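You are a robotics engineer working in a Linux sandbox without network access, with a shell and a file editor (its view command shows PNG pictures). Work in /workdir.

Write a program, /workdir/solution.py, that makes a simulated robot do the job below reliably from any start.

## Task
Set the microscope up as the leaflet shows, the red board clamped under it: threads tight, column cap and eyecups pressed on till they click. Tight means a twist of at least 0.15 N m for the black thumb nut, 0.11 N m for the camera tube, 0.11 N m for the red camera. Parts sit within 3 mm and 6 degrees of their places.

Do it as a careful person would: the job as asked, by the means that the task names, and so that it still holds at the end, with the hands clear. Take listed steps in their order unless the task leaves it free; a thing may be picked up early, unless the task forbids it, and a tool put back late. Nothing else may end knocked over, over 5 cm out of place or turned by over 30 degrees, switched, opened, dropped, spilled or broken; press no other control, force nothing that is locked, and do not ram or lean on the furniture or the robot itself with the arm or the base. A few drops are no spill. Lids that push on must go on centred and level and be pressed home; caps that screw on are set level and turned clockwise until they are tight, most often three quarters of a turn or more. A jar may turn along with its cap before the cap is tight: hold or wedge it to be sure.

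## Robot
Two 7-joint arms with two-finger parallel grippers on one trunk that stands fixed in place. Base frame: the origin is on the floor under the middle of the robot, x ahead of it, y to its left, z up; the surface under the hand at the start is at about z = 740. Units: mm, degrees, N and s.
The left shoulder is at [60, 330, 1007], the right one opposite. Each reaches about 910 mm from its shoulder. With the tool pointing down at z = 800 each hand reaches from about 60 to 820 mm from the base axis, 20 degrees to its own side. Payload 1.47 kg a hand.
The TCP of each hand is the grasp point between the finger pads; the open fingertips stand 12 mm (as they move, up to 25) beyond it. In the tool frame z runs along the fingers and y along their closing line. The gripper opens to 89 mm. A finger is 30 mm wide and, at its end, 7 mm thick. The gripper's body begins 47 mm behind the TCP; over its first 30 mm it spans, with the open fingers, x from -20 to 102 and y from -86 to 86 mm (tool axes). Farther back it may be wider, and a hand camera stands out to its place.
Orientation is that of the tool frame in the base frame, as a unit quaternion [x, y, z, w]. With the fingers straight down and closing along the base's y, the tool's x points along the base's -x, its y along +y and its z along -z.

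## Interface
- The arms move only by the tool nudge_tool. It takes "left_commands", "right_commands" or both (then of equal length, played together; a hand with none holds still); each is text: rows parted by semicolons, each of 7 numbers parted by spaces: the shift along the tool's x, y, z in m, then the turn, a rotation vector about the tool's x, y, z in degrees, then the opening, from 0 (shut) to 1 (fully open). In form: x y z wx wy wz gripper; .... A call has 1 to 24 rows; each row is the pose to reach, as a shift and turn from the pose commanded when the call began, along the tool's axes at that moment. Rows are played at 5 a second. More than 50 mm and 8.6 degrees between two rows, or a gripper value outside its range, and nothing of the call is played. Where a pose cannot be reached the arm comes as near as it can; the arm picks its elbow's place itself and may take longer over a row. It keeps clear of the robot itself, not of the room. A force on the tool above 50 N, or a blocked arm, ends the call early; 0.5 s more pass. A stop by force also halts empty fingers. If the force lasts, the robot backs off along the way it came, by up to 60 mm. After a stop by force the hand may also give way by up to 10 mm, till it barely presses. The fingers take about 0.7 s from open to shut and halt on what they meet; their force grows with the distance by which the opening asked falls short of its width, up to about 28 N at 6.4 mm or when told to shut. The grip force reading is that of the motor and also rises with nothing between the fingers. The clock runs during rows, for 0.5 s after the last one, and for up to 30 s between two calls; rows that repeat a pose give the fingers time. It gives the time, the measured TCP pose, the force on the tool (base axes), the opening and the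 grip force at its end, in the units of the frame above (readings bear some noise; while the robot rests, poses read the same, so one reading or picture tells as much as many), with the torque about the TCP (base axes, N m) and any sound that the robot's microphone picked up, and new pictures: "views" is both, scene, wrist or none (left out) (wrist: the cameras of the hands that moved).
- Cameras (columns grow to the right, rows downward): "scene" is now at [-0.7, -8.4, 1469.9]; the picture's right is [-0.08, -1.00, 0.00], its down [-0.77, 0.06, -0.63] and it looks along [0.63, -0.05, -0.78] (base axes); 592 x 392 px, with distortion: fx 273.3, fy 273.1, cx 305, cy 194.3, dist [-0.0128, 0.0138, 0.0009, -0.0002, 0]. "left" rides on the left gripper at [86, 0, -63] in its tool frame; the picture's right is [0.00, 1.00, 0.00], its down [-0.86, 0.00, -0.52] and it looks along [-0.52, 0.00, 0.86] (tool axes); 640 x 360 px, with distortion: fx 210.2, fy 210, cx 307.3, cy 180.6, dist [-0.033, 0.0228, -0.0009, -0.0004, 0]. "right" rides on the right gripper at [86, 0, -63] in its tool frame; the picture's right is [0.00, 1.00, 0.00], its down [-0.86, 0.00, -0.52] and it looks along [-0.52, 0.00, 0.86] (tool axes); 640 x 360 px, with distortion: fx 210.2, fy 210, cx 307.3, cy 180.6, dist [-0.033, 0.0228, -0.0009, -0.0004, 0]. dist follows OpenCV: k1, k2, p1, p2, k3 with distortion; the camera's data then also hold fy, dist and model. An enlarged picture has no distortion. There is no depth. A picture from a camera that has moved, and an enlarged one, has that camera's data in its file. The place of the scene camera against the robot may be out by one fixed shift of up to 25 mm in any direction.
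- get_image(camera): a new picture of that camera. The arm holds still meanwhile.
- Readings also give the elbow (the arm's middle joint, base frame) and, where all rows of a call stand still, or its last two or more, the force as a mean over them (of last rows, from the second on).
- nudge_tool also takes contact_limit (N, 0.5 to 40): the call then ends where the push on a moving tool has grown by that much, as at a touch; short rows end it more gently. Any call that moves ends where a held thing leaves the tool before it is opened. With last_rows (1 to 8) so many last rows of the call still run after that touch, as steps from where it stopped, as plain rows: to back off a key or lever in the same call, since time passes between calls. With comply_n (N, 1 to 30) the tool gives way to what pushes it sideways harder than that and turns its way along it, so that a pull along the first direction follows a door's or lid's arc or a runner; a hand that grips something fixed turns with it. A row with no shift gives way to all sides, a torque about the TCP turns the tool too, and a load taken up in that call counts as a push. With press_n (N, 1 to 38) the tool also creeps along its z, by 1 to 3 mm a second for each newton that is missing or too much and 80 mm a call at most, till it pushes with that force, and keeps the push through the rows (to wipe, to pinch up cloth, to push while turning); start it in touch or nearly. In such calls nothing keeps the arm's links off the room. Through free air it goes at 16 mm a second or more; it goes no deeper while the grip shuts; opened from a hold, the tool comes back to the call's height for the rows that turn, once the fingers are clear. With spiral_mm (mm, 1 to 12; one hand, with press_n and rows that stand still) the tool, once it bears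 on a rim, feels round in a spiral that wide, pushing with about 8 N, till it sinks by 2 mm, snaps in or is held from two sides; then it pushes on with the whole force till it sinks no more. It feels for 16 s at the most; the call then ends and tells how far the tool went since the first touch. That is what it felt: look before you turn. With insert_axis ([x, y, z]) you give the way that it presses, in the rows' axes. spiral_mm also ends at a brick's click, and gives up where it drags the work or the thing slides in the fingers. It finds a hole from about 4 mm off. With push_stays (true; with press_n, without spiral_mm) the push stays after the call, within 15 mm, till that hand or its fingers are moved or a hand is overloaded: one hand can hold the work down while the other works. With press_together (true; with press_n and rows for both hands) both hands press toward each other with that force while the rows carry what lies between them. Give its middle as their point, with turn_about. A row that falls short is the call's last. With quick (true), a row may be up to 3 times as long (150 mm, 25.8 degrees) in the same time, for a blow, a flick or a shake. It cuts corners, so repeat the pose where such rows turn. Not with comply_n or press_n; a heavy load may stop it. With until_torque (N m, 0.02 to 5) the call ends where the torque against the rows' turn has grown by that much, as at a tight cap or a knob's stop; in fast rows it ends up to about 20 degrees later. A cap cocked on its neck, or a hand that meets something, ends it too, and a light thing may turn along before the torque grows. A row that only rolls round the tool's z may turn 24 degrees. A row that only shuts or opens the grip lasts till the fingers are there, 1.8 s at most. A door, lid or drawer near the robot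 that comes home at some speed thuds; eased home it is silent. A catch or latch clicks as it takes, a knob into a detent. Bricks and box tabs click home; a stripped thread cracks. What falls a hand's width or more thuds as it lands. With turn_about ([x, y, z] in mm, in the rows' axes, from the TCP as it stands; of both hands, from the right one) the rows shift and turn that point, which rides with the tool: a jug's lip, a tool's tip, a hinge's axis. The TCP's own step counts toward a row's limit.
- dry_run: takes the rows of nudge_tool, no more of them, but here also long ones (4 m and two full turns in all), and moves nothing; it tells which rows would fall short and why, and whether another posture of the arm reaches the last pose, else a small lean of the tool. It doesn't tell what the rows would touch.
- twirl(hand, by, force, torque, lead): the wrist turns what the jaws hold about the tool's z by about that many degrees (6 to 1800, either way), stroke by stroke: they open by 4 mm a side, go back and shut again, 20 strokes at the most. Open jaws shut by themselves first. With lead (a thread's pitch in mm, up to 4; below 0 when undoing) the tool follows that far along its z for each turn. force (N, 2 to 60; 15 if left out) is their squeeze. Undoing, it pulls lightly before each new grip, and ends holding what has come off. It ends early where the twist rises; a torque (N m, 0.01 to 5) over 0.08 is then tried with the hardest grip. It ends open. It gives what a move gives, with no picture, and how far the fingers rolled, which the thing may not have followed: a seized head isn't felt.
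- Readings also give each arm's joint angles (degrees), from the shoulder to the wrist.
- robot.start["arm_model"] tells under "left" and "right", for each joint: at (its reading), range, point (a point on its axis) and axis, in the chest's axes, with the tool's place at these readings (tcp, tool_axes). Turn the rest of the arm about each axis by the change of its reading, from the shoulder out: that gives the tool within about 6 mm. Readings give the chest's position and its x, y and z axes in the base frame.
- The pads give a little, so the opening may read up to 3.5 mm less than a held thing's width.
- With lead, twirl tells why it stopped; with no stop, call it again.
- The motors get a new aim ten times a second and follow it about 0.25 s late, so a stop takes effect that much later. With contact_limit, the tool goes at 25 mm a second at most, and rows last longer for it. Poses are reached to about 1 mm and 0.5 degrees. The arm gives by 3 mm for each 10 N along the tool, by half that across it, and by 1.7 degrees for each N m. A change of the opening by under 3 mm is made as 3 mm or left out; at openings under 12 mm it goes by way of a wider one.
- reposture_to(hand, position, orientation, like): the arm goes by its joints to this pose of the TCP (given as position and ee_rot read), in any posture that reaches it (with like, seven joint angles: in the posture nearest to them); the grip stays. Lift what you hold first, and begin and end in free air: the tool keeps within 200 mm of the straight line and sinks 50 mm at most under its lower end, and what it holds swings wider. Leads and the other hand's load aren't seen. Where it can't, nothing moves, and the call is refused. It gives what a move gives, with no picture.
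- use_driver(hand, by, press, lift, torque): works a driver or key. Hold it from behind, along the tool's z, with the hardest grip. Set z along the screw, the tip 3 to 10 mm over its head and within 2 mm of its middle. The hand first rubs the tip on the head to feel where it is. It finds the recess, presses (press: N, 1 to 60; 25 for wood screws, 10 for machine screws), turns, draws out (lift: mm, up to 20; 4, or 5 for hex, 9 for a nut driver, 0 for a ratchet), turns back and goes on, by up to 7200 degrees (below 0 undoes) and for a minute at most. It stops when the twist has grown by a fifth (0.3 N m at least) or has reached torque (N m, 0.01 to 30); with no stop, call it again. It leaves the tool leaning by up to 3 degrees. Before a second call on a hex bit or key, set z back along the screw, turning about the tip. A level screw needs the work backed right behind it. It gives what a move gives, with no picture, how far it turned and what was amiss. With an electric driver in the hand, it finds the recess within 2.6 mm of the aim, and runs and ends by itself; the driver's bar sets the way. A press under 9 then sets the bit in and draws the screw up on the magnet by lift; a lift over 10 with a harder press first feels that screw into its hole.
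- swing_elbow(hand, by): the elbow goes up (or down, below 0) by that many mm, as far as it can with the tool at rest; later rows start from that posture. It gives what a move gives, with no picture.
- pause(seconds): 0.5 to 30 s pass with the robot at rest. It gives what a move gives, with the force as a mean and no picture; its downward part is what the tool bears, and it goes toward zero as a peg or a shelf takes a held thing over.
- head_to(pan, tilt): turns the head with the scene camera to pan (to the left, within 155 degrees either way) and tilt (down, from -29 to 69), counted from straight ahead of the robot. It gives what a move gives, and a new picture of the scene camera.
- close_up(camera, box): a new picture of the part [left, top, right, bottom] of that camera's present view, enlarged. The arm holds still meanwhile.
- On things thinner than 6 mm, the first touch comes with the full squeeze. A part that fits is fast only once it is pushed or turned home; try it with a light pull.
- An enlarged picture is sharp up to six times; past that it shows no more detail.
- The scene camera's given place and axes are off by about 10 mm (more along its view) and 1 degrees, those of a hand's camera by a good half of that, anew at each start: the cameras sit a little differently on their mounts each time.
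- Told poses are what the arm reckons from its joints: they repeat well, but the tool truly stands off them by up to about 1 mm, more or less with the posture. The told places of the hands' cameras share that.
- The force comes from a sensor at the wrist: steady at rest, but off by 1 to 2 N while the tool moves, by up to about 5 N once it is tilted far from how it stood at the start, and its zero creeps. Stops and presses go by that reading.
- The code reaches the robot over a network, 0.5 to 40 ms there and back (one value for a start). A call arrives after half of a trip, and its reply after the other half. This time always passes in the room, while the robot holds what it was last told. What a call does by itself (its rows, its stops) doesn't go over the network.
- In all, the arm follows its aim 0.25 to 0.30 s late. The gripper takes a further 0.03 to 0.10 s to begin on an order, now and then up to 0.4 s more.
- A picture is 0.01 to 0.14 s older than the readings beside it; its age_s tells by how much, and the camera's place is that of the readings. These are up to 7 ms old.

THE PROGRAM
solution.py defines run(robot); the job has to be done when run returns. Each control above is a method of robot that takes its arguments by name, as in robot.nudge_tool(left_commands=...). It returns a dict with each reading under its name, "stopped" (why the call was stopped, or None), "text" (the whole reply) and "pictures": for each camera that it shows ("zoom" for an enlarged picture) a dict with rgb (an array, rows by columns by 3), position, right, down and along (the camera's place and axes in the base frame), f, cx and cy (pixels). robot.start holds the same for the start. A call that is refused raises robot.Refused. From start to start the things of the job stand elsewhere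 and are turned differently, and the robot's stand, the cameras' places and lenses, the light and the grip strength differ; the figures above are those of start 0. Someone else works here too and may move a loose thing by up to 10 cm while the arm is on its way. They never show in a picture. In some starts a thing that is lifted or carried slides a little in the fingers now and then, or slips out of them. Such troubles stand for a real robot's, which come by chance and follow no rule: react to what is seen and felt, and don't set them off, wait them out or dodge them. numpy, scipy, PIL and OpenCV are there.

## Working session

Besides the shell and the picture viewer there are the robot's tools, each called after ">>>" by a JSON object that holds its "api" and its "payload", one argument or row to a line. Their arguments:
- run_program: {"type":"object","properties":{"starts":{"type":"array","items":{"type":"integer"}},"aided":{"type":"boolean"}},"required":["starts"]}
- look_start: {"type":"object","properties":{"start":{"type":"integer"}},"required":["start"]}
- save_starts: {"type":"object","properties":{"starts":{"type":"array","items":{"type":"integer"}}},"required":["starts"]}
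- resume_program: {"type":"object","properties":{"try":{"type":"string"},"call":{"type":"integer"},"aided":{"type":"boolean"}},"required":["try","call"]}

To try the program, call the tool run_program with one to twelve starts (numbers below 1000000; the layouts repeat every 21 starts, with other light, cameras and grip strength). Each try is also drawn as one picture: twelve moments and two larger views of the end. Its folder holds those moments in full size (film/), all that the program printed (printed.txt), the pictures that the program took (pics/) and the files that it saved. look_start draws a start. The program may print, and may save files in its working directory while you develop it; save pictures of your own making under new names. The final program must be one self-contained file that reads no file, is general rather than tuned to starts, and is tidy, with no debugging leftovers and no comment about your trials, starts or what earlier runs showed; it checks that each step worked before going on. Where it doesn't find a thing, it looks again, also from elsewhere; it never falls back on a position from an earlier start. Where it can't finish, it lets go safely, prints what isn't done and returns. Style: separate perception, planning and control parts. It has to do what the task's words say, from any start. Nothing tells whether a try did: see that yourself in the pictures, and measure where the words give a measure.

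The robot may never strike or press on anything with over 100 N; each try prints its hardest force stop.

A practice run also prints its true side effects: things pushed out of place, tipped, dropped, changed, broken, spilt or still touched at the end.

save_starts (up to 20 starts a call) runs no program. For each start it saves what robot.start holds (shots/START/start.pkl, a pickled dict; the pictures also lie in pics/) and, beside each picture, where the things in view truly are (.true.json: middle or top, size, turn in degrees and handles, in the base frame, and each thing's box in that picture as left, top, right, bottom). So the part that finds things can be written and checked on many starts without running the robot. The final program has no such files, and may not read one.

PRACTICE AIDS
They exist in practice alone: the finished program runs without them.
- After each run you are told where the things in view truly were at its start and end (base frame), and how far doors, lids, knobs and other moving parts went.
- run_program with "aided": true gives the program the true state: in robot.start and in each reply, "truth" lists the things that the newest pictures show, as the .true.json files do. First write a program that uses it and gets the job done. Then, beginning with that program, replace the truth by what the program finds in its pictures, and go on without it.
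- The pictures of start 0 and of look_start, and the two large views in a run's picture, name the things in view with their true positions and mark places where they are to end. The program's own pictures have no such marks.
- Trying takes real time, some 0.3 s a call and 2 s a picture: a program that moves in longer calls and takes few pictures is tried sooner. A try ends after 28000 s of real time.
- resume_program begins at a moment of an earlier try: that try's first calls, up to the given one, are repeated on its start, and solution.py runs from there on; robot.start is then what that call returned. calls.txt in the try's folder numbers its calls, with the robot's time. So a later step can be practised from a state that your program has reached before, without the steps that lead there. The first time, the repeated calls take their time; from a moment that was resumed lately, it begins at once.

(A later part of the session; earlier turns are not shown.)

```bash
cd /workdir/src; cat 40_search.py
```

```text
# =====================================================================================
# Perception: finding things by their paints
# =====================================================================================

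# For each paint: its ranges of brightness, blueness and redness, measured from the table's colour.
PAINTS = {
    'table': ((-0.60, 0.60), (-0.10, 0.08), (-0.15, 0.15)),
    'dark': ((-9.00, -0.58), (-0.15, 0.60), (-0.25, 0.30)),
    'gloss': ((-9.00, -0.33), (0.20, 0.50), (-0.25, 0.30)),
    'pale': ((-0.65, 2.00), (0.06, 0.28), (-0.15, 0.20)),
    'metal': ((-0.80, 2.00), (-0.10, 0.40), (-0.15, 0.20)),
    'mirror': ((-0.80, 2.00), (-0.10, 0.40), (-0.15, 0.20)),
    'grey': ((-0.70, 0.30), (0.25, 0.45), (-0.10, 0.20)),
    'glass': ((-0.90, 0.30), (0.36, 0.90), (-0.10, 0.25)),
    'red': ((-1.60, 0.40), (-1.50, 0.10), (0.35, 9.00)),
    'blue': ((-1.60, 0.50), (0.70, 9.00), (-0.50, 0.50)),
    'print': ((-9.00, 1.00), (0.07, 0.30), (-0.15, 0.20))}
PAINT_BLUR = (0.2, 0.06, 0.1)


def tones(rgb, table_colour):
    red, green, blue = np.moveaxis(np.log(rgb / table_colour + 0.05), -1, 0)
    brightness = (red + green + blue) / 3
    return np.array([brightness, blue - red - 0.1 * brightness.clip(min=-0.3), red + blue - 2 * green], np.float32)


def table_colour_of(views):
    """The commonest colour of the table's level in the middle of the robot's reach."""
    grid = np.array(list(product(range(430, 830, 10), range(-500, 500, 10), [TABLE])))
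    colours = []
    for view in views:
        pixels = view.project(grid)
        columns, rows = pixels[view.holds(pixels)].astype(int).T
        colours.append(cv2.blur(view.rgb, (5, 5))[rows, columns])
    colours = np.vstack(colours).astype(float)
    warmth = np.log((colours[:, 0] + 5) / (colours[:, 2] + 5))
    bright = colours.mean(axis=1) > 0.75 * np.percentile(colours.mean(axis=1), 60)
    near = np.abs(warmth - np.percentile(warmth[bright], 75)) < 0.06
    return np.median(colours[bright & near], axis=0)


class Evidence:
    """How well each paint fits each pixel of a view, and how well what has been found explains it."""

    SHRINK = 2

    def __init__(self, view, outline=None):
        self.view = view
        small = cv2.resize(view.rgb, tuple(view.size // self.SHRINK), interpolation=cv2.INTER_AREA)
        self.tones = tones(cv2.GaussianBlur(small.astype(np.float32), (0, 0), 0.5), view.camera.table_colour)
        self.tones[0] -= self.usual(0, self.match('table'), 40)
        self.fits = np.array([self.match(paint) for paint in PAINTS])
        self.explained, self.tray = np.maximum(self.backdrop('table'), 0.3), self.backdrop('grey')
        self.fit('metal')[:] *= 0.85 - 0.3 * self.explained
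        self.fit('mirror')[:] *= 0.85
        self.fit('dark')[:] = np.maximum(self.fit('dark'), 0.9 * self.fit('gloss'))
        self.depth = np.full(self.explained.shape, np.inf, np.float32)
        self.depth[[0, -1]] = self.depth[:, [0, -1]] = 0
        if outline is not None:
            self.explained[~self.patch(outline)] = 1.0
        for body in view.cover:
            self.explain(body)

    def match(self, paint):
        return np.prod([np.clip(np.minimum(tone - low, high - tone) / blur + 0.5, 0, 1)
                        for tone, (low, high), blur in zip(self.tones, PAINTS[paint], PAINT_BLUR)], axis=0)

    def usual(self, index, weight, reach):
        """The weighted mean of one tone round each pixel."""
        def smooth(image):
            return cv2.blur(cv2.blur(image, (reach, reach)), (reach, reach))
        mean = np.sum(weight * self.tones[index]) / (weight.sum() + 100)
        return (smooth(weight * self.tones[index]) + 0.02 * mean) / (smooth(weight) + 0.02)

    def backdrop(self, paint):
        """How much each pixel looks like the even surface of this paint round it, or like a shadow on it."""
        brighter, bluer = (self.tones[index] - self.usual(index, self.fit(paint), 30) for index in (0, 1))
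        misfit = (brighter / np.where(brighter > 0, 0.25, 0.4)) ** 2 + (bluer / 0.08) ** 2
        return np.exp(-misfit ** 2) * self.fit(paint)

    def fit(self, paint):
        return self.fits[list(PAINTS).index(paint)]

    def patch(self, points):
        """The pixels inside the convex hull of the points."""
        mask = np.zeros(self.explained.shape, np.uint8)
        pixels = (self.view.project(points) + 0.5) / self.SHRINK - 0.5
        hull = cv2.convexHull(np.round(pixels.clip(-2e4, 2e4) * 4).astype(np.int32))
        return cv2.fillConvexPoly(mask, hull, 1, shift=2) > 0

    def explain(self, body):
        """Enters a body that has been found, so that nothing else is seen in it or behind it."""
        for solid in body.shape.solids:
            corners = carry(body.frame, solid.corners())
            depths = carry(inverse(self.view.frame), corners)[:, 2]
            if depths.max() < 10:
                continue
            inside = self.patch(corners)
            around = cv2.dilate(inside.astype(np.uint8), np.ones((5, 5), np.uint8)) > 0
            fit = {'print': 1.0 - 0.4 * self.fit('dark'), 'grey': self.tray}.get(solid.paint, self.fit(solid.paint))
            self.explained[around] = np.maximum(self.explained, fit)[around]
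            if not solid.bore or solid.high - solid.low > 2 * solid.bore:
                self.depth[inside] = np.minimum(self.depth[inside], depths.max())

    def gains(self, probe, frames):
        """Area (mm2) by which the probe at each frame explains more of the view, and its area in view."""
        gain, area = np.zeros((2, len(frames)))
        view, (height, width) = self.view, self.explained.shape
        into = inverse(view.frame)
        centres = frames[:, :3, :3] @ probe.centre + frames[:, :3, 3]
        depths = carry(into, centres)[:, 2]
        border = -0.7 * probe.radius * view.focal / np.maximum(depths, 1)[:, None]
        shown = np.flatnonzero(view.holds(view.project(centres), border) & (depths > 20))
        lens = np.array([[view.focal, 0, view.middle[0] + 0.5], [0, view.focal, view.middle[1] + 0.5], [0, 0, 1]])
        lens[:2] /= self.SHRINK
        for chunk in np.array_split(shown, len(shown) * len(probe.paints) // 100000 + 1):
            column, row, depth = ((lens @ into[:3] @ frames[chunk]).astype(np.float32) @ probe.points).swapaxes(0, 1)
            depth = np.maximum(depth, 1)
            pixel = ((row / depth).clip(0, height - 1).astype(np.int32) * width
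                     + (column / depth).clip(0, width - 1).astype(np.int32))
            sight = np.einsum('nij,ni->nj', frames[chunk, :3, :3], view.eye - centres[chunk])
            weight, front = probe.weights[(sight @ Probe.SIGHTS.T).argmax(axis=1)], self.depth.take(pixel)
            better = self.fits.take(pixel + probe.paints * (height * width)) - self.explained.take(pixel)
            gain[chunk] = np.sum(weight * better * (depth < front), axis=1)
            area[chunk] = np.sum(weight * (front > 0), axis=1)
        return gain, area


class Probe:
    """A sample of a shape's surface, with the area that each point shows toward each side."""

    SIGHTS = unit([(np.cos(2.4 * k) * np.sqrt(1 - z * z), np.sin(2.4 * k) * np.sqrt(1 - z * z), z)
                   for k, z in enumerate(np.linspace(-0.99, 0.99, 120))])

    def __init__(self, shape, count, only=None):
        points, normals, paints = shape.skin
        names, totals = np.unique(paints[paints == only] if only else paints, return_counts=True)
        quotas = np.minimum(np.ceil(count * np.sqrt(totals) / np.sqrt(totals).sum()), totals).astype(int)
        chosen = np.concatenate([self.spread(np.flatnonzero(paints == name), points + 3 * normals, quota)
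                                 for name, quota in zip(names, quotas)])
        points, normals = points[chosen], normals[chosen]
        areas = np.repeat(totals / quotas, quotas) * shape.spacing ** 2
        facing = (self.SIGHTS @ normals.T).clip(min=0)
        for sight, row in zip(self.SIGHTS, facing):
            row[row > 0] *= ~shape.hides((points + 0.5 * normals)[row > 0], shape.centre + 1e4 * sight)
        self.weights = (facing * areas).astype(np.float32)
        self.points = np.c_[points, np.ones(len(points))].T.astype(np.float32)
        self.paints = np.array([list(PAINTS).index(paint) for paint in paints[chosen]], np.int32)
        self.centre, self.radius = shape.centre, shape.radius

    @staticmethod
    def spread(indices, points, count):
        """Some of the indices whose points lie far apart."""
        chosen, distance = [], np.full(len(indices), np.inf)
        for _ in range(count):
            chosen.append(indices[distance.argmax()])
            distance = np.minimum(distance, np.linalg.norm(points[indices] - points[chosen[-1]], axis=1))
        return chosen

    def score(self, frames, evidence):
        """For each frame: the area newly explained in a typical view, and its share of the area shown."""
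        gain, area = np.sum([item.gains(self, frames) for item in evidence], axis=0)
        whole = self.weights.sum(axis=1).mean()
        share = gain / (area + 0.7 * whole)
        return share * whole, share


probe_of = lru_cache(maxsize=None)(Probe)


def climb(shape, frame, evidence, spread, settle=None, axes=np.eye(3), points=400):
    """The frame, searched round the given one within the spread, at which the shape explains most pixels."""
    probe, chance = probe_of(shape, points), np.random.default_rng(0)
    middle, scatter = np.zeros(6), np.diag(np.array(spread, float))
    evidence = [item for item in evidence if item.gains(probe, frame[None])[1][0] > 0]
    for _ in range(10):
        steps = chance.normal(size=(80, len(scatter))) @ scatter
        twists = middle + steps * (np.arange(80) > 0)[:, None]
        frames = np.tile(frame, (len(twists), 1, 1))
        frames[:, :3, :3] = Rotation.from_rotvec(twists[:, 3:] @ axes.T, degrees=True).as_matrix() @ frame[:3, :3]
        centres = carry(frame, shape.centre) + twists[:, :3] @ axes.T
        frames[:, :3, 3] = centres - frames[:, :3, :3] @ shape.centre
        if settle:
            lowest = (frames[:, 2, :3] @ shape.hull.T).min(axis=1) + frames[:, 2, 3]
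            frames[:, 2, 3] += lowest.clip(*settle) - lowest
        pixels = np.zeros(len(frames))
        for item in evidence:
            pixels += item.gains(probe, frames)[0] / item.view.pixel_size(centres) ** 2
        best = np.argsort(-pixels)[:12]
        scatter = np.vstack([0.5 * np.linalg.qr(scatter, mode='r'), (twists[best] - middle) / 4])
        middle = twists[best[:6]].mean(axis=0)
    return frames[best[0]]


def sweep(kind, rest, evidence, outline, others, count):
    """A few distinct places inside the outline at which a thing of this kind may lie in this attitude."""
    def scatter(yaws, spots):
        frames = np.array([turn(Z, yaw) @ rest for yaw in yaws]).repeat(len(spots), axis=0)
        frames[:, :3, 3] += np.tile(spots, (len(yaws), 1))
        return frames

    step = np.clip(kind.shape.radius / 7, 4, 14)
    low, high = outline.min(axis=0), outline.max(axis=0)
    spots = np.array(list(product(*(np.arange(low[k], high[k], step) for k in (0, 1)), np.add(TABLE, kind.perches))))
    spots = spots[inside(outline, spots) > 5]
    for other in others:
        spots[other.distance(spots * (1, 1, 0) + (TABLE + DECK - 3) * Z) < 0, 2] = TABLE + DECK + 3
        spots = spots[other.distance(spots + 12 * Z) > 0]
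    span = 360 / kind.symmetry if abs(rest[2, 2]) > 0.99 else 360
    yaws = np.arange(0, span, 12 if span > 15 else 15) if kind.loose else np.arange(-30, 31, 6)
    rough = probe_of(kind.shape, 40).score(scatter(yaws[::5], spots), evidence)[0]
    rough = np.where(rough == 0, -np.inf, rough).reshape(-1, len(spots)).max(axis=0)
    frames = scatter(yaws, spots[np.argsort(-rough)[:250]])
    scores = probe_of(kind.shape, 200).score(frames, evidence)[0]
    centres = frames[:, :3, :3] @ kind.shape.centre + frames[:, :3, 3]
    turns = np.array(kind.turns)[:, :3, :3]
    chosen = []
    while len(chosen) < count and scores.max() > -np.inf:
        best = scores.argmax()
        chosen.append(frames[best])
        alike = np.einsum('nij,kij->nk', frames[:, :3, :3], frames[best, :3, :3] @ turns).max(axis=1) > 2.4
        scores[alike & (np.linalg.norm(centres - centres[best], axis=1) < 5 * step)] = -np.inf
    return chosen


@dataclass
class Guess:
    thing: Thing
    gain: float = 0.0
    share: float = 0.0
    support: float = 0.0
    poise: float = 1.0

    LIKELY, FAIR, SURE, CLEAR = 0.2, 0.28, 0.38, 0.5

    def weigh(self, evidence):
        (self.gain,), (self.share,) = probe_of(self.thing.shape, 400).score(self.thing.frame[None], evidence)
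        return self

    def prop(self, others):
        """Discounts a guess that is out of balance, the more if it has nothing to lean on."""
        points = carry(self.thing.frame, probe_of(self.thing.shape, 200).points[:3].T)
        near = [other for other in others if np.linalg.norm(other.centre - points[0]) < other.shape.radius + 150]
        leans = any(other.distance(points).min() < 4 for other in near)
        self.poise = np.interp(self.thing.kind.unrest(self.thing.frame), (3, 8), (1, 0.9 if leans else 0.5))
        return self

    @property
    def odds(self):
        return self.poise * (1 - 0.2 * min(self.thing.kind.oddness(self.thing.frame) / 30, 1))

    @property
    def merit(self):
        return self.gain * max(self.support - 0.1, 0.01) * self.odds


def views_of(body, evidence, most=4):
    """The views that show the body largest and nearest to their middle."""
    def worth(view):
        off = np.abs(view.project(body.centre) / view.size - 0.5).max()
        return (1.2 - off) / view.pixel_size(body.centre)
    views = [item.view for item in evidence if item.gains(probe_of(body.shape, 50), body.frame[None])[1][0] > 0]
    return sorted(views, key=worth, reverse=True)[:most]


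def heed_mark(thing, evidence):
    """Turns the thing into that of its guises whose mark is where the views show it."""
    if thing.kind.mark:
        frames = np.array([thing.frame @ turn(Z, angle) for angle in range(0, 360, 360 // thing.kind.guises)])
        shares = probe_of(thing.shape, 40, thing.kind.mark).score(frames, evidence)[1]
        thing.frame = frames[shares.argmax() if shares.max() > shares[0] + 0.1 else 0]


def lookalikes(thing, eye):
    """Frames in which a small thing shows nearly the same outline: end for end, and mirrored in the line of sight."""
    middle, axis, sight = pose(thing.shape.centre), thing.frame[:3, 2], unit(eye - thing.centre)
    mirrored = 2 * (axis @ sight) * sight - axis
    ways = (-axis, mirrored, -mirrored) if thing.shape.radius < 30 and not thing.kind.reversible else ()
    return [aligned(thing.frame @ middle, way) @ inverse(middle) for way in ways]


def variants(kind, frame, evidence, tipped):
    """Guesses near the frame that suit the paints: with its tilt, a little off it and, if asked, far off it."""
    if not kind.loose:
        level = TABLE + kind.shape.hull[:, 2].min()
        return [Guess(Thing(kind, climb(kind.shape, frame, evidence, (9, 9, 0, 0, 0, 4), (level, level))))]
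    middle, lowest = pose(carry(frame, kind.shape.centre)), carry(frame, kind.shape.hull)[:, 2].min()
    starts = [(frame, 0), (frame, 14)]
    starts += [(middle @ turn(turn(Z, side)[:3, 0], 35) @ inverse(middle) @ frame, 10) for side in range(0, 360, 60) if tipped]
    return [Guess(Thing(kind, climb(kind.shape, start, evidence, (3, 3, 3, tilt, tilt, 7), (TABLE, max(TABLE + 15, lowest + 12)))))
            for start, tilt in starts]


def best_of(guesses, evidence, others):
    """Fits the edges of each guess, and gives the one that suits the views best."""
    for guess in guesses:
        thing = guess.thing
        slack = (3, 3, 2, 4, 4, 8) if thing.kind.loose else (8, 8, 0.5, 0.1, 0.1, 4)
        sightings = [(thing, view) for view in views_of(thing, evidence)]
        guess.support = fit_edges(sightings, [FreeBody([thing], slack)], others, COARSE_TO_FINE[thing.kind.loose:])
        thing.frame = thing.kind.righted(thing.frame)
        guess.weigh(evidence).prop(others)
    return max(guesses, key=lambda guess: guess.merit)


def best_guess(kind, evidence, outline, others, thorough):
    """The place that suits a thing of this kind best, by its paints and then by its edges."""
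    guesses = [Guess(Thing(kind, pose()))]
    for rest in kind.rests:
        usual = kind.oddness(rest) < 5
        if usual or thorough:
            frames = sweep(kind, rest, evidence, outline, others, (4, 10)[thorough] if usual else 1)
            for rank, frame in enumerate(frames):
                guesses += variants(kind, frame, evidence, thorough and usual and rank < 2)
    guesses.sort(key=lambda guess: -guess.weigh(evidence).gain * guess.odds)
    least = guesses[0].gain * (0 if thorough else 0.5)
    return best_of([guess for guess in guesses[:30 if thorough else 6] if guess.gain >= least], evidence, others)


def find_things(kinds, evidence, outline, known=()):
    """Finds one thing for each of the kinds where it can, those that explain most first."""
    wanted, found, guesses, doubtful = list(kinds), [], {}, set()
    hopes = dict.fromkeys(wanted, np.inf)
    while wanted:
        kind = max(wanted, key=lambda kind: guesses[kind].merit if kind in guesses else 0.6 * hopes[kind])
        guess = guesses.pop(kind, None)
        if guess and guess.support < Guess.SURE and kind.loose and kind not in doubtful:
            doubtful.add(kind)
        elif guess:
            wanted.remove(kind)
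            if guess.share > 0.02 and guess.support > Guess.LIKELY:
                found.append(guess)
                heed_mark(guess.thing, evidence)
                for item in evidence:
                    item.explain(guess.thing)
                guesses = {kind: other for kind, other in guesses.items()
                           if other.weigh(evidence).gain >= hopes[kind] - 0.25 * abs(hopes[kind])}
        else:
            others = [*known, *(item.thing for item in found)]
            guesses[kind] = best_guess(kind, evidence, outline, others, kind in doubtful)
            hopes[kind] = guesses[kind].gain
    return found


def table_outline(evidence):
    """Points all round the part of the table that the views show."""
    xs, ys = np.arange(250, 1200, 5.0), np.arange(-1000, 1000, 5.0)
    grid = np.stack(np.broadcast_arrays(xs[:, None], ys, TABLE), axis=-1)
    seen = np.zeros(grid.shape[:2], np.uint8)
    for item in evidence:
        pixels = (item.view.project(grid) / item.SHRINK).astype(np.float32)
        seen |= cv2.remap(item.fit('table'), pixels, None, cv2.INTER_NEAREST) > 0.8
    seen = cv2.morphologyEx(seen, cv2.MORPH_OPEN, np.ones((5, 5), np.uint8))
    _, labels = cv2.connectedComponents(cv2.morphologyEx(seen, cv2.MORPH_CLOSE, np.ones((3, 3), np.uint8)))
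    top = grid[labels == np.bincount(labels[seen > 0]).argmax()]
    return top[ConvexHull(top[:, :2]).vertices]


def calibrate_mount(views):
    """Sets the mount of the views so that the fingers appear where they are; gives the share of edges that agree."""
    mount, told, fingers = views[0].mount, views[0].told, views[0].cover[0]
    views = [view.uncovered() for view in views]
    shifts = np.array(list(product(np.arange(-13, 13.5), np.arange(-13, 13.5), np.arange(-20, 21, 1.5))), np.float32)
    mount[:], contrast = pose(), np.zeros(len(shifts))
    for view in views:
        dark = cv2.GaussianBlur(Evidence(view).fit('dark'), (0, 0), 1.5)
        _, points, _, outward, _ = visible_edges(fingers, view)
        points, outward = carry(fingers.frame, points), outward @ fingers.frame[:3, :3].T
        free = ~fingers.hides(view.eye + 3 * (points + 0.6 * outward - view.eye), view.eye)
        for side in SIDES:
            local = carry(inverse(told), (points - 0.8 * side * outward)[free]).astype(np.float32) - shifts[:, None]
            pixels = (view.middle + view.focal * local[..., :2] / local[..., 2:]) / Evidence.SHRINK
            contrast += side * cv2.remap(dark, pixels.astype(np.float32), None, cv2.INTER_LINEAR,
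                                         borderMode=cv2.BORDER_REPLICATE).sum(axis=1)
    tries = []
    for depth, first in product((0, -1.5, 1.5, -3, 3), (0, 1)):
        level = np.flatnonzero(shifts[:, 2] == np.clip(shifts[contrast.argmax(), 2] + depth, -20, 19))
        mount[:] = pose(shifts[level[contrast[level].argmax()]])
        stages = ((2.0, 0.8), (1.2, 0.4), (0.8, 0.2), (0.6, 0.1))[first:]
        tries.append((fit_edges([(fingers, view) for view in views], [FreeMount(mount)], (), stages), mount.copy()))
    support, mount[:] = max(tries, key=lambda item: item[0])
    return support
```

```bash
cd /workdir/src; sed -n 1,380p 50_plan.py
```

```text
# =====================================================================================
# Planning: the leaflet's steps, and where each thing can be held
# =====================================================================================

@dataclass(eq=False)
class Step:
    """A thing of this kind goes to a seat on an earlier one, guided over the last mm of its way down.

    It is let go the drop above its seat, or pressed by fingertips that far apart, or turned on a thread till tight.
    """
    name: str
    kind: str
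    parent: str
    seat: np.ndarray
    guided: float
    drop: float = 0.0
    press: float = 0.0
    lead: float = 0.0
    twist: float = 0.0


def pair(kind, parent, seats, guided, **more):
    return [Step(f'{side} {kind}', kind, parent.format(side), seat, guided, **more)
            for side, seat in zip(('left', 'right'), seats)]


STEPS = [
    Step('holder', 'holder', 'base', shift(z=DECK), 5),
    Step('board', 'board', 'holder', shift(z=14), 2, drop=3.2),
    *pair('clamp', 'holder', [shift(0, STUD_Y * side, 15.8) for side in SIDES], 15.5, drop=4),
    *pair('nut', 'holder', [shift(0, STUD_Y * side, 23.8) for side in SIDES], 11, lead=1, twist=0.15),
    Step('sleeve', 'sleeve', 'base', shift(COLUMN_X, 0, 30), COLUMN_TOP - 30),
    Step('arm', 'arm', 'base', shift(COLUMN_X, 0, 140), COLUMN_TOP - 140),
    Step('cap', 'cap', 'base', shift(COLUMN_X, 0, COLUMN_TOP - 11), 11, press=14),
    Step('zoom', 'zoom', 'arm', shift(-COLUMN_X, 0, -18), 49),
    Step('head', 'head', 'zoom', shift(-2.6, 0, 88.5), 19),
    *pair('eyepiece', 'head', [mouth @ shift(z=-20) for mouth in MOUTHS], 20),
    *pair('eyecup', '{} eyepiece', [shift(z=42)] * 2, 6, press=25),
    Step('tube', 'tube', 'head', PORT, 7, lead=1.8, twist=0.11),
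    Step('camera', 'camera', 'tube', shift(z=35), 7, lead=1.8, twist=0.11),
    *pair('lamp', 'base', [shift(0, SOCKET_Y * side, DECK) @ turn(Z, -90 * side) for side in SIDES], 16)]


def family(name):
    """The name of a step's thing, and those of all that it bears."""
    return [name, *(member for step in STEPS if step.parent == name for member in family(step.name))]


@dataclass
class Pinch:
    """Two opposite sides: the point between them, the line across, and how far past it the fingertips may go."""
    middle: tuple
    headings: tuple
    width: float
    depths: tuple
    cost: float = 0.0
    steepest: float = 180.0
    firm: bool = True
    slants: tuple = (0,)


def makeshift(middle, headings, width, depths):
    """A pinch that is good enough only to move a thing to a better place."""
    return Pinch(middle, headings, width, depths, 5, 60, False)


def by_ends(length, depths):
    return Pinch((0, 0, length / 2), (90,), length, depths, 5, 30, False, (90, -90))


ALL_ROUND = tuple(range(0, 180, 30))
PINCHES = {
    'holder': [Pinch((0, 0, 9), (0,), 52, (6.5, 3.5)),
               *(makeshift((0, STUD_Y * side, 28), ALL_ROUND, 6, (8,)) for side in SIDES)],
    'board': [Pinch((0, 0, 1), (0,), 34, (3.2,), steepest=0), makeshift((0, 0, 1), (90,), 62, (2.7, -0.3)),
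              *(makeshift((0, y, 1), (0,), 34, (3.2, -0.3)) for y in (0, 24, -24))],
    'clamp': [Pinch((0, 0, 6), (90,), 34, (4.5,), steepest=10), Pinch((0, 0, 6), (0,), 16, (4.5,), steepest=10),
              makeshift((0, 0, 6), (90,), 34, (4.5, 3)), makeshift((0, 0, 6), (0,), 16, (4.5, 3))],
    'nut': [Pinch((0, 0, 8.5), (0,), 24, (6, 4.8, 3.5)), makeshift((0, 0, 8.5), (0,), 24, (1.5,)), by_ends(13, (8, 5))],
    'sleeve': [Pinch((0, 0, 98), (0,), 38, (18, 12, 7)), Pinch((0, 0, 65), (0,), 38, (14, 8), 1),
               makeshift((0, 0, 100), (45,), 53, (14, 8))],
    'arm': [Pinch((-6, 0, 45), (90,), 52, (14, 9)), Pinch((0, 0, 46), (0,), 52, (12, 7)),
            makeshift((0, 0, 48), (45, 135), 73, (12,))],
    'cap': [Pinch((0, 0, 8.5), (0,), 34, (6.5, 5, 3.5)), makeshift((0, 0, 8.5), (45,), 48, (6, 3.5)),
            makeshift((0, 0, 8.5), (0,), 34, (0.5,)), by_ends(16, (10,))],
    'zoom': [Pinch((0, 0, 98), (0, 90), 46, (10, 7, 4)), Pinch((0, 0, 72), ALL_ROUND, 56.4, (14, 8), 0.5, 75),
             makeshift((0, 0, 99), (45, 135), 65, (10, 6))],
    'head': [Pinch((12, 0, 42), (90,), 54, (16, 11, 7)), makeshift((17.4, 0, 65), ALL_ROUND, 20, (2,)),
             makeshift((9, 0, 50), (30, 150), 72, (8,))],
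    'eyepiece': [Pinch((0, 0, 34), (0,), 30, (11, 8, 5)), by_ends(48, (9, 5))],
    'eyecup': [Pinch((0, 0, 11), (0,), 35, (8, 6, 4)), makeshift((0, 0, 11), (0,), 35, (2,)), by_ends(14, (10, 6))],
    'tube': [Pinch((0, 0, 21), (0,), 29, (14, 10, 6)), by_ends(41.5, (9, 5)),
             Pinch((0, 0, 19), (90,), 47, (9, 5), 9, 150, False, (40, -40))],
    'camera': [Pinch((0, 0, 28), (0,), 46, (15, 10)), makeshift((0, 0, 30), (45,), 62, (12,))],
    'lamp': [Pinch((0, 0, 30), (0, 90), 24, (11, 8, 5)), makeshift((0, 0, 30), (45, 135), 33.5, (10, 6)),
             makeshift((0, 0, 62), ALL_ROUND, 6.6, (12,)), makeshift((25, 0, 80), (90,), 18, (12, 8))]}
LEANS = (0, *(side * lean for lean in (8, 15, 22, 28, 35, 42, 50, 60, 75, 90, 105, 120, 135, 150) for side in SIDES), 180)


@dataclass(eq=False)
class Grasp:
    """The tool's frame in the frame of the thing that it holds."""
    tool: np.ndarray
    width: float
    cost: float
    firm: bool


@lru_cache(maxsize=None)
def grasps_of(kind):
    grasps, flips = [], (0, 180)[:1 + kind.symmetry % 2]
    for pinch in PINCHES[kind.name]:
        for across, flip, slant in product(pinch.headings, flips, pinch.slants):
            closing = pose(pinch.middle) @ turn(Z, across - 90 + flip) @ turn(X, slant)
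            for lean, aside, depth in product(LEANS, (0, -8, 8), pinch.depths):
                if abs(lean) <= pinch.steepest:
                    tool = closing @ turn(Y, 180 + lean) @ shift(-aside, 0, depth - fingertip(pinch.width))
                    cost = min(abs(lean) / 25, 3) + 0.12 * (pinch.depths[0] - depth) + abs(aside) * (0.04 if lean else 0.2)
                    grasps.append(Grasp(tool, pinch.width, pinch.cost + cost, pinch.firm))
    return grasps


# =====================================================================================
# Planning: the reach of the arms and the room that they need
# =====================================================================================

DOWN = turn(Y, 180)


def beads(start, end, radius):
    """Balls (rows of centre and radius) along a line."""
    count = int(np.linalg.norm(np.subtract(end, start)) / min(radius, 18)) + 2
    return np.c_[np.linspace(start, end, count), np.full(count, radius)]


@lru_cache(maxsize=200)
def hand_balls(width, spacing=5):
    """Balls that cover the gripper, its camera and the wrist, in the tool's frame."""
    rims = Shape(finger_solids(width), spacing).edges
    rows = [rims[rims[:, 9] == 0][:, [0, 1, 2, 9]],
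            beads((91, -3, -68), (91, 3, -68), 19), beads((88, 0, -80), (33, 0, -118), 12),
            beads((-42, -10, -96), (-42, 10, -96), 20), beads((0, 0, -140), (0, 0, -180), 40),
            beads((0, 0, -200), (0, 0, -245), 44)]
    rows += [beads((x, radius - 54, z), (x, 54 - radius, z), radius)
             for x, z, radius in ((12, -57, 11), (-12, -57, 11), (0, -56, 10), (0, -80, 26), (0, -112, 35))]
    knuckle = [np.interp(width, (0, 22, 44, 67, WIDEST), values) for values in ((45, 56, 65, 74, 81), (-42, -48, -55, -63, -71))]
    tip, half = fingertip(width), width / 2
    for side in SIDES:
        rows += [beads((x, side * (half + 9), tip - 45), (x, side * 20, -76), 7) for x in (-9, 9)]
        bends = [(0, side * y, z) for y, z in ((half + 10, tip - 36), (half + 26, tip - 61), knuckle, (45, -91))]
        rows += [beads(start, end, 9) for start, end in zip(bends, bends[1:])]
    return np.vstack(rows)


@lru_cache(maxsize=None)
def outer_balls(width):
    """Those of the hand's balls that a flat surface can touch first."""
    balls = hand_balls(width)
    return balls[np.unique((balls[:, :3] @ Probe.SIGHTS.T + balls[:, 3:]).argmax(axis=0))]


def shape_balls(shape, frame):
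    """Balls that cover a shape at a frame."""
    points = probe_of(shape, 200).points[:3].T
    return np.c_[carry(frame, points), np.full(len(points), shape.radius / 25)]


def spread_balls(frames, balls):
    """The balls, given in a frame, at each of the frames."""
    centres = balls[:, :3] @ frames[:, :3, :3].swapaxes(1, 2) + frames[:, None, :3, 3]
    return np.concatenate([centres, np.broadcast_to(balls[:, 3:], (*centres.shape[:2], 1))], axis=2)


def clearance(balls, bodies, enough):
    """For each set of balls, its least distance from the bodies, up to what is enough."""
    least = np.full(balls.shape[:2], float(enough))
    centres, radii = balls[..., :3], balls[..., 3]
    low, high = (centres - balls[..., 3:]).min(axis=(0, 1)), (centres + balls[..., 3:]).max(axis=(0, 1))
    for body in bodies:
        if np.linalg.norm(body.centre - body.centre.clip(low, high)) < body.shape.radius + enough:
            local = carry(inverse(body.frame), centres)
            outside = np.maximum(body.shape.hull.min(axis=0) - local, local - body.shape.hull.max(axis=0))
            near = outside.max(axis=2) < radii + enough
            least[near] = np.minimum(least[near], body.shape.distance(local[near]) - radii[near])
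    return least.min(axis=1)


def headroom(balls):
    return (balls[..., 2] - balls[..., 3]).min(axis=-1) - TABLE


def resemble(frames, model):
    """Which of the frames are within about 20 degrees and a finger's length of the model."""
    near = np.linalg.norm((frames - model)[..., :3, 3], axis=-1) < 60
    return near & (np.sum((frames * model)[..., :3, :3], axis=(-2, -1)) > 2.87)


def excess(values, easy, limit):
    """A cost that grows from 0 at the easy value to 1 at the limit, and is infinite beyond."""
    share = np.maximum((np.asarray(values) - easy) / (limit - easy), 0)
    return np.where(share > 1, np.inf, share ** 2)


class Joints:
    """An arm's joints as the robot tells them. They follow the tool by the least motion, and shun their ends."""

    HOME = np.array([-134.0, 67, 139, 131, -39, 105, -104])

    def __init__(self, model, chest):
        self.zero, (self.low, self.high) = np.array(model['at']), np.transpose(model['range'])
        self.points, self.axes = np.add(model['point'], chest), unit(model['axis'])
        self.tool = pose(np.add(model['tcp'], chest), np.transpose(model['tool_axes']))

    def links(self, angles):
        """The tool's frame, and a point and the direction of each axis."""
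        swings = Rotation.from_rotvec(self.axes * (angles - self.zero)[:, None], degrees=True).as_matrix()
        frame, points, axes = pose(), [], []
        for point, axis, swing in zip(self.points, self.axes, swings):
            points.append(carry(frame, point))
            axes.append(frame[:3, :3] @ axis)
            frame = frame @ pose(point - swing @ point, swing)
        return frame @ self.tool, np.array(points), np.array(axes)

    def follow(self, frames):
        """The angles and the points of the joints as the tool goes from home through the frames."""
        angles = self.HOME
        for frame in np.repeat(frames, 2, axis=0):
            tool, points, axes = self.links(angles)
            miss = np.r_[(frame - tool)[:3, 3] / 300, Rotation.from_matrix(frame[:3, :3] @ tool[:3, :3].T).as_rotvec()]
            effect = np.c_[np.cross(axes, tool[:3, 3] - points) / 300, axes].T
            ease = 0.1 * (angles.clip(self.low + 30, self.high - 30) - angles)
            wanted = np.linalg.solve(effect @ effect.T + 1e-4 * np.eye(6), np.degrees(miss) - effect @ ease)
            angles = angles + ease + effect.T @ wanted
            yield angles, points


class Limb:
    """What one arm can reach with its elbow up and out. A state is a tool's position, lean and unwound yaw."""

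    UPPER, FORE, FORE_BEND, TOOL, OFFSET, SWIVEL = 297.7, 351.2, np.radians(12.7), 246.8, 76.0, np.radians(30)
    UNSEEN_ROOM = [Body(Shape([block('grey', 900, 600, 0, 900)], 100), shift(y=950 * side)) for side in SIDES]

    def __init__(self, name, joints):
        self.name, self.joints, self.shoulder = name, joints, joints.points[0]
        self.side, self.shunned = np.sign(self.shoulder[1]), []
        self.home = shift(300, 480 * self.side, 1060) @ turn(Z, 60 * self.side) @ DOWN

    def posture(self, frames):
        """The tool's root, the wrist, and the direction from there up the forearm."""
        along = frames[..., :3, 2]
        wrist = root = frames[..., :3, 3] - self.TOOL * along
        for _ in range(3):
            span = np.linalg.norm(self.shoulder - wrist, axis=-1, keepdims=True)
            back = (self.shoulder - wrist) / span
            level = unit(np.cross(back, Z))
            out = np.cos(self.SWIVEL) * np.cross(level, back) + np.sin(self.SWIVEL) * self.side * level
            cosine = (self.FORE ** 2 + span ** 2 - self.UPPER ** 2) / (2 * self.FORE * span)
            rise = np.arccos(cosine.clip(-1, 1)) + self.FORE_BEND
            forearm = np.cos(rise) * back + np.sin(rise) * out
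            wrist = root + self.OFFSET * unit(forearm - along * np.sum(forearm * along, axis=-1, keepdims=True))
        return root, wrist, forearm

    def roll(self, frames):
        """The tool's yaw, and how far it has rolled from the place near the end of the last joint's range."""
        yaw = np.degrees(np.arctan2(-frames[..., 1, 0] - frames[..., 0, 1], frames[..., 1, 1] - frames[..., 0, 0]))
        reach = frames[..., :3, 3] - self.TOOL * frames[..., :3, 2] - self.shoulder
        radial = np.degrees(np.arctan2(reach[..., 1], reach[..., 0]))
        roll = (self.side * (yaw - radial) + 45) % 360 - 45
        return radial + self.side * roll, roll

    def strain(self, frames):
        """A cost for each frame of the tool; infinite where the arm can't take it."""
        _, wrist, forearm = self.posture(frames)
        span, roll = np.linalg.norm(wrist - self.shoulder, axis=-1), self.roll(frames)[1]
        lean = np.degrees(np.arccos(-frames[..., 2, 2].clip(-1, 1)))
        straight = -np.sum(forearm * frames[..., :3, 2], axis=-1)
        return (3 * excess(span, 590, 640) + excess(-span, -330, -250) + 3 * excess(-roll, -20, 30)
                + 2 * excess(roll, 250, 300) + 2 * excess(straight, 0.8, 1.01) + 2 * excess(-straight, 0.5, 0.9)
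                + 5 * excess(lean, 0, 90) + 12 * excess(lean, 42, 80) + excess(-self.side * wrist[..., 1], 0, 200)
                + sum(4 * resemble(frames, frame) for frame in self.shunned))

    def copes(self, frames, bodies):
        """Whether the arm gets from home through the frames with its joints off their ends and its forearm clear."""
        angles, points = (np.array(track) for track in zip(*self.joints.follow(frames)))
        spare = np.minimum(angles - self.joints.low, self.joints.high - angles).min()
        forearm = np.insert(np.linspace(points[:, 4], points[:, 3], 7, axis=1), 3, 55, axis=2)
        return spare > 8 and angles[:, 5].min() > 20 and clearance(forearm, [*bodies, *self.UNSEEN_ROOM], 1).min() > 0

    def balls(self, frames, held):
        """The balls of the hand, the wrist and the forearm at each frame, with more margin far from the TCP."""
        root, wrist, forearm = self.posture(frames)
        held = np.c_[held[:, :3], held[:, 3] + np.interp(np.linalg.norm(held[:, :3], axis=1), (55, 115), (0, 4))]
        limb = [((root + wrist) / 2, 55)] + [(wrist + up * forearm, 68 + up / 14) for up in range(0, 281, 70)]
        limb = np.stack([np.c_[centres, np.full(len(frames), radius)] for centres, radius in limb], axis=1)
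        return np.concatenate([spread_balls(frames, held), limb], axis=1)

    def state(self, frame):
        along = frame[:3, 2]
        return np.r_[frame[:3, 3], unit(np.cross(-Z, along))[:2] * angle_between(-Z, along), self.roll(frame)[0]]

    @staticmethod
    def frames(states):
        lean = Rotation.from_rotvec(states[:, 3:] * (1, 1, 0), degrees=True)
        frames = np.tile(pose(), (len(states), 1, 1))
        frames[:, :3, :3] = (lean * Rotation.from_rotvec(states[:, 3:] * Z, degrees=True)).as_matrix()
        frames[:, :3, 3] = states[:, :3]
        return frames @ DOWN

    def between(self, first, second, stride, swing):
        """Frames from one state to another, at most the stride (mm) and the swing (degrees) apart."""
        change = second - first
        count = int(max(np.linalg.norm(change[:3]) / stride, (np.linalg.norm(change[3:5]) + abs(change[5])) / swing))
        return self.frames(np.linspace(first, second, count + 2))

    def along(self, states, stride, swing):
        return np.concatenate([self.between(*ends, stride, swing)[1:] for ends in zip(states, states[1:])])


def cheapest_path(costs, revise):
    """The cheapest nodes from node 0 to node 1, where revise tells what a link with a hopeful cost really costs."""
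    while True:
        best, before = np.r_[0, np.full(len(costs) - 1, np.inf)], np.zeros(len(costs), int)
        changed = np.array([0])
        while len(changed):
            offers = best[changed, None] + costs[changed]
            better = np.flatnonzero(offers.min(axis=0) < np.minimum(best, best[1]))
            before[better], best[better] = changed[offers.argmin(axis=0)[better]], offers.min(axis=0)[better]
            changed = better
        if np.isinf(best[1]):
            return None
        path = [1]
        while path[0]:
            path.insert(0, before[path[0]])
        for link in reversed(list(zip(path, path[1:]))):
            cost = revise(*sorted(link))
            if cost > costs[link] + 1e-6:
                costs[link] = costs[link[::-1]] = cost
                break
        else:
            return path


def find_way(limb, start, end, held, bodies):
    """States from start to end that keep the arm and what it holds clear of the bodies, and high over the table."""
    ends = [limb.state(start), limb.state(end)]
    states = list(ends)
    for state, pull, rise in product(ends, (0, 0.3, 0.6, 1), (0, 50, 110, 190)):
        front = np.array([450, 200 * limb.side, max(state[2], 930)])
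        states.append(np.r_[state[:3] + pull * (front - state[:3]) + rise * Z, state[3:]])
        if pull == 1 or rise == 110:
            states.append(states[-1] * (1, 1, 1, 0, 0, 1))
    plain, chance = len(states), np.random.default_rng(0)
    states = np.r_[states, np.repeat(states, 5, axis=0) + chance.normal(size=(5 * plain, 6)) * (70, 90, 40, 12, 12, 30)]
    change = states[:, None] - states
    lengths = np.linalg.norm(change[..., :3], axis=2) + np.linalg.norm(change[..., 3:], axis=2) + 40
    at_ends = limb.balls(np.array([start, end]), held)
    room, lowest = clearance(at_ends, bodies, 20), min(25, headroom(at_ends).min() - 2)
    if room[1] < -3:
        return None

    def crowding(frames):
        balls = limb.balls(frames, held)
        away = np.linalg.norm(frames[:, None, :3, 3] - [start[:3, 3], end[:3, 3]], axis=2)
        least = np.minimum(10, (room - 2 + 0.08 * away).min(axis=1))
        return excess(-clearance(balls, bodies, 40), -40, -least), excess(-headroom(balls), -135, -lowest)

    @lru_cache(maxsize=None)
    def revise(first, second):
        frames = limb.between(states[first], states[second], 20, 10)
        strain, roll = limb.strain(frames)[1:-1], limb.roll(frames)[1]
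        if np.isinf(strain).any() or np.abs(np.diff(roll)).max() > 90:
            return np.inf
        near, low = crowding(frames)
        sideways = np.linalg.norm(change[first, second] * (1, 1, 0, 1, 1, 1)) + 1
        return lengths[first, second] * (1 + 8 * near.mean()) + 8 * sideways * low.mean() + 2 * strain.sum()

    for count in (plain, len(states)):
        frames = limb.frames(states[:count])
```

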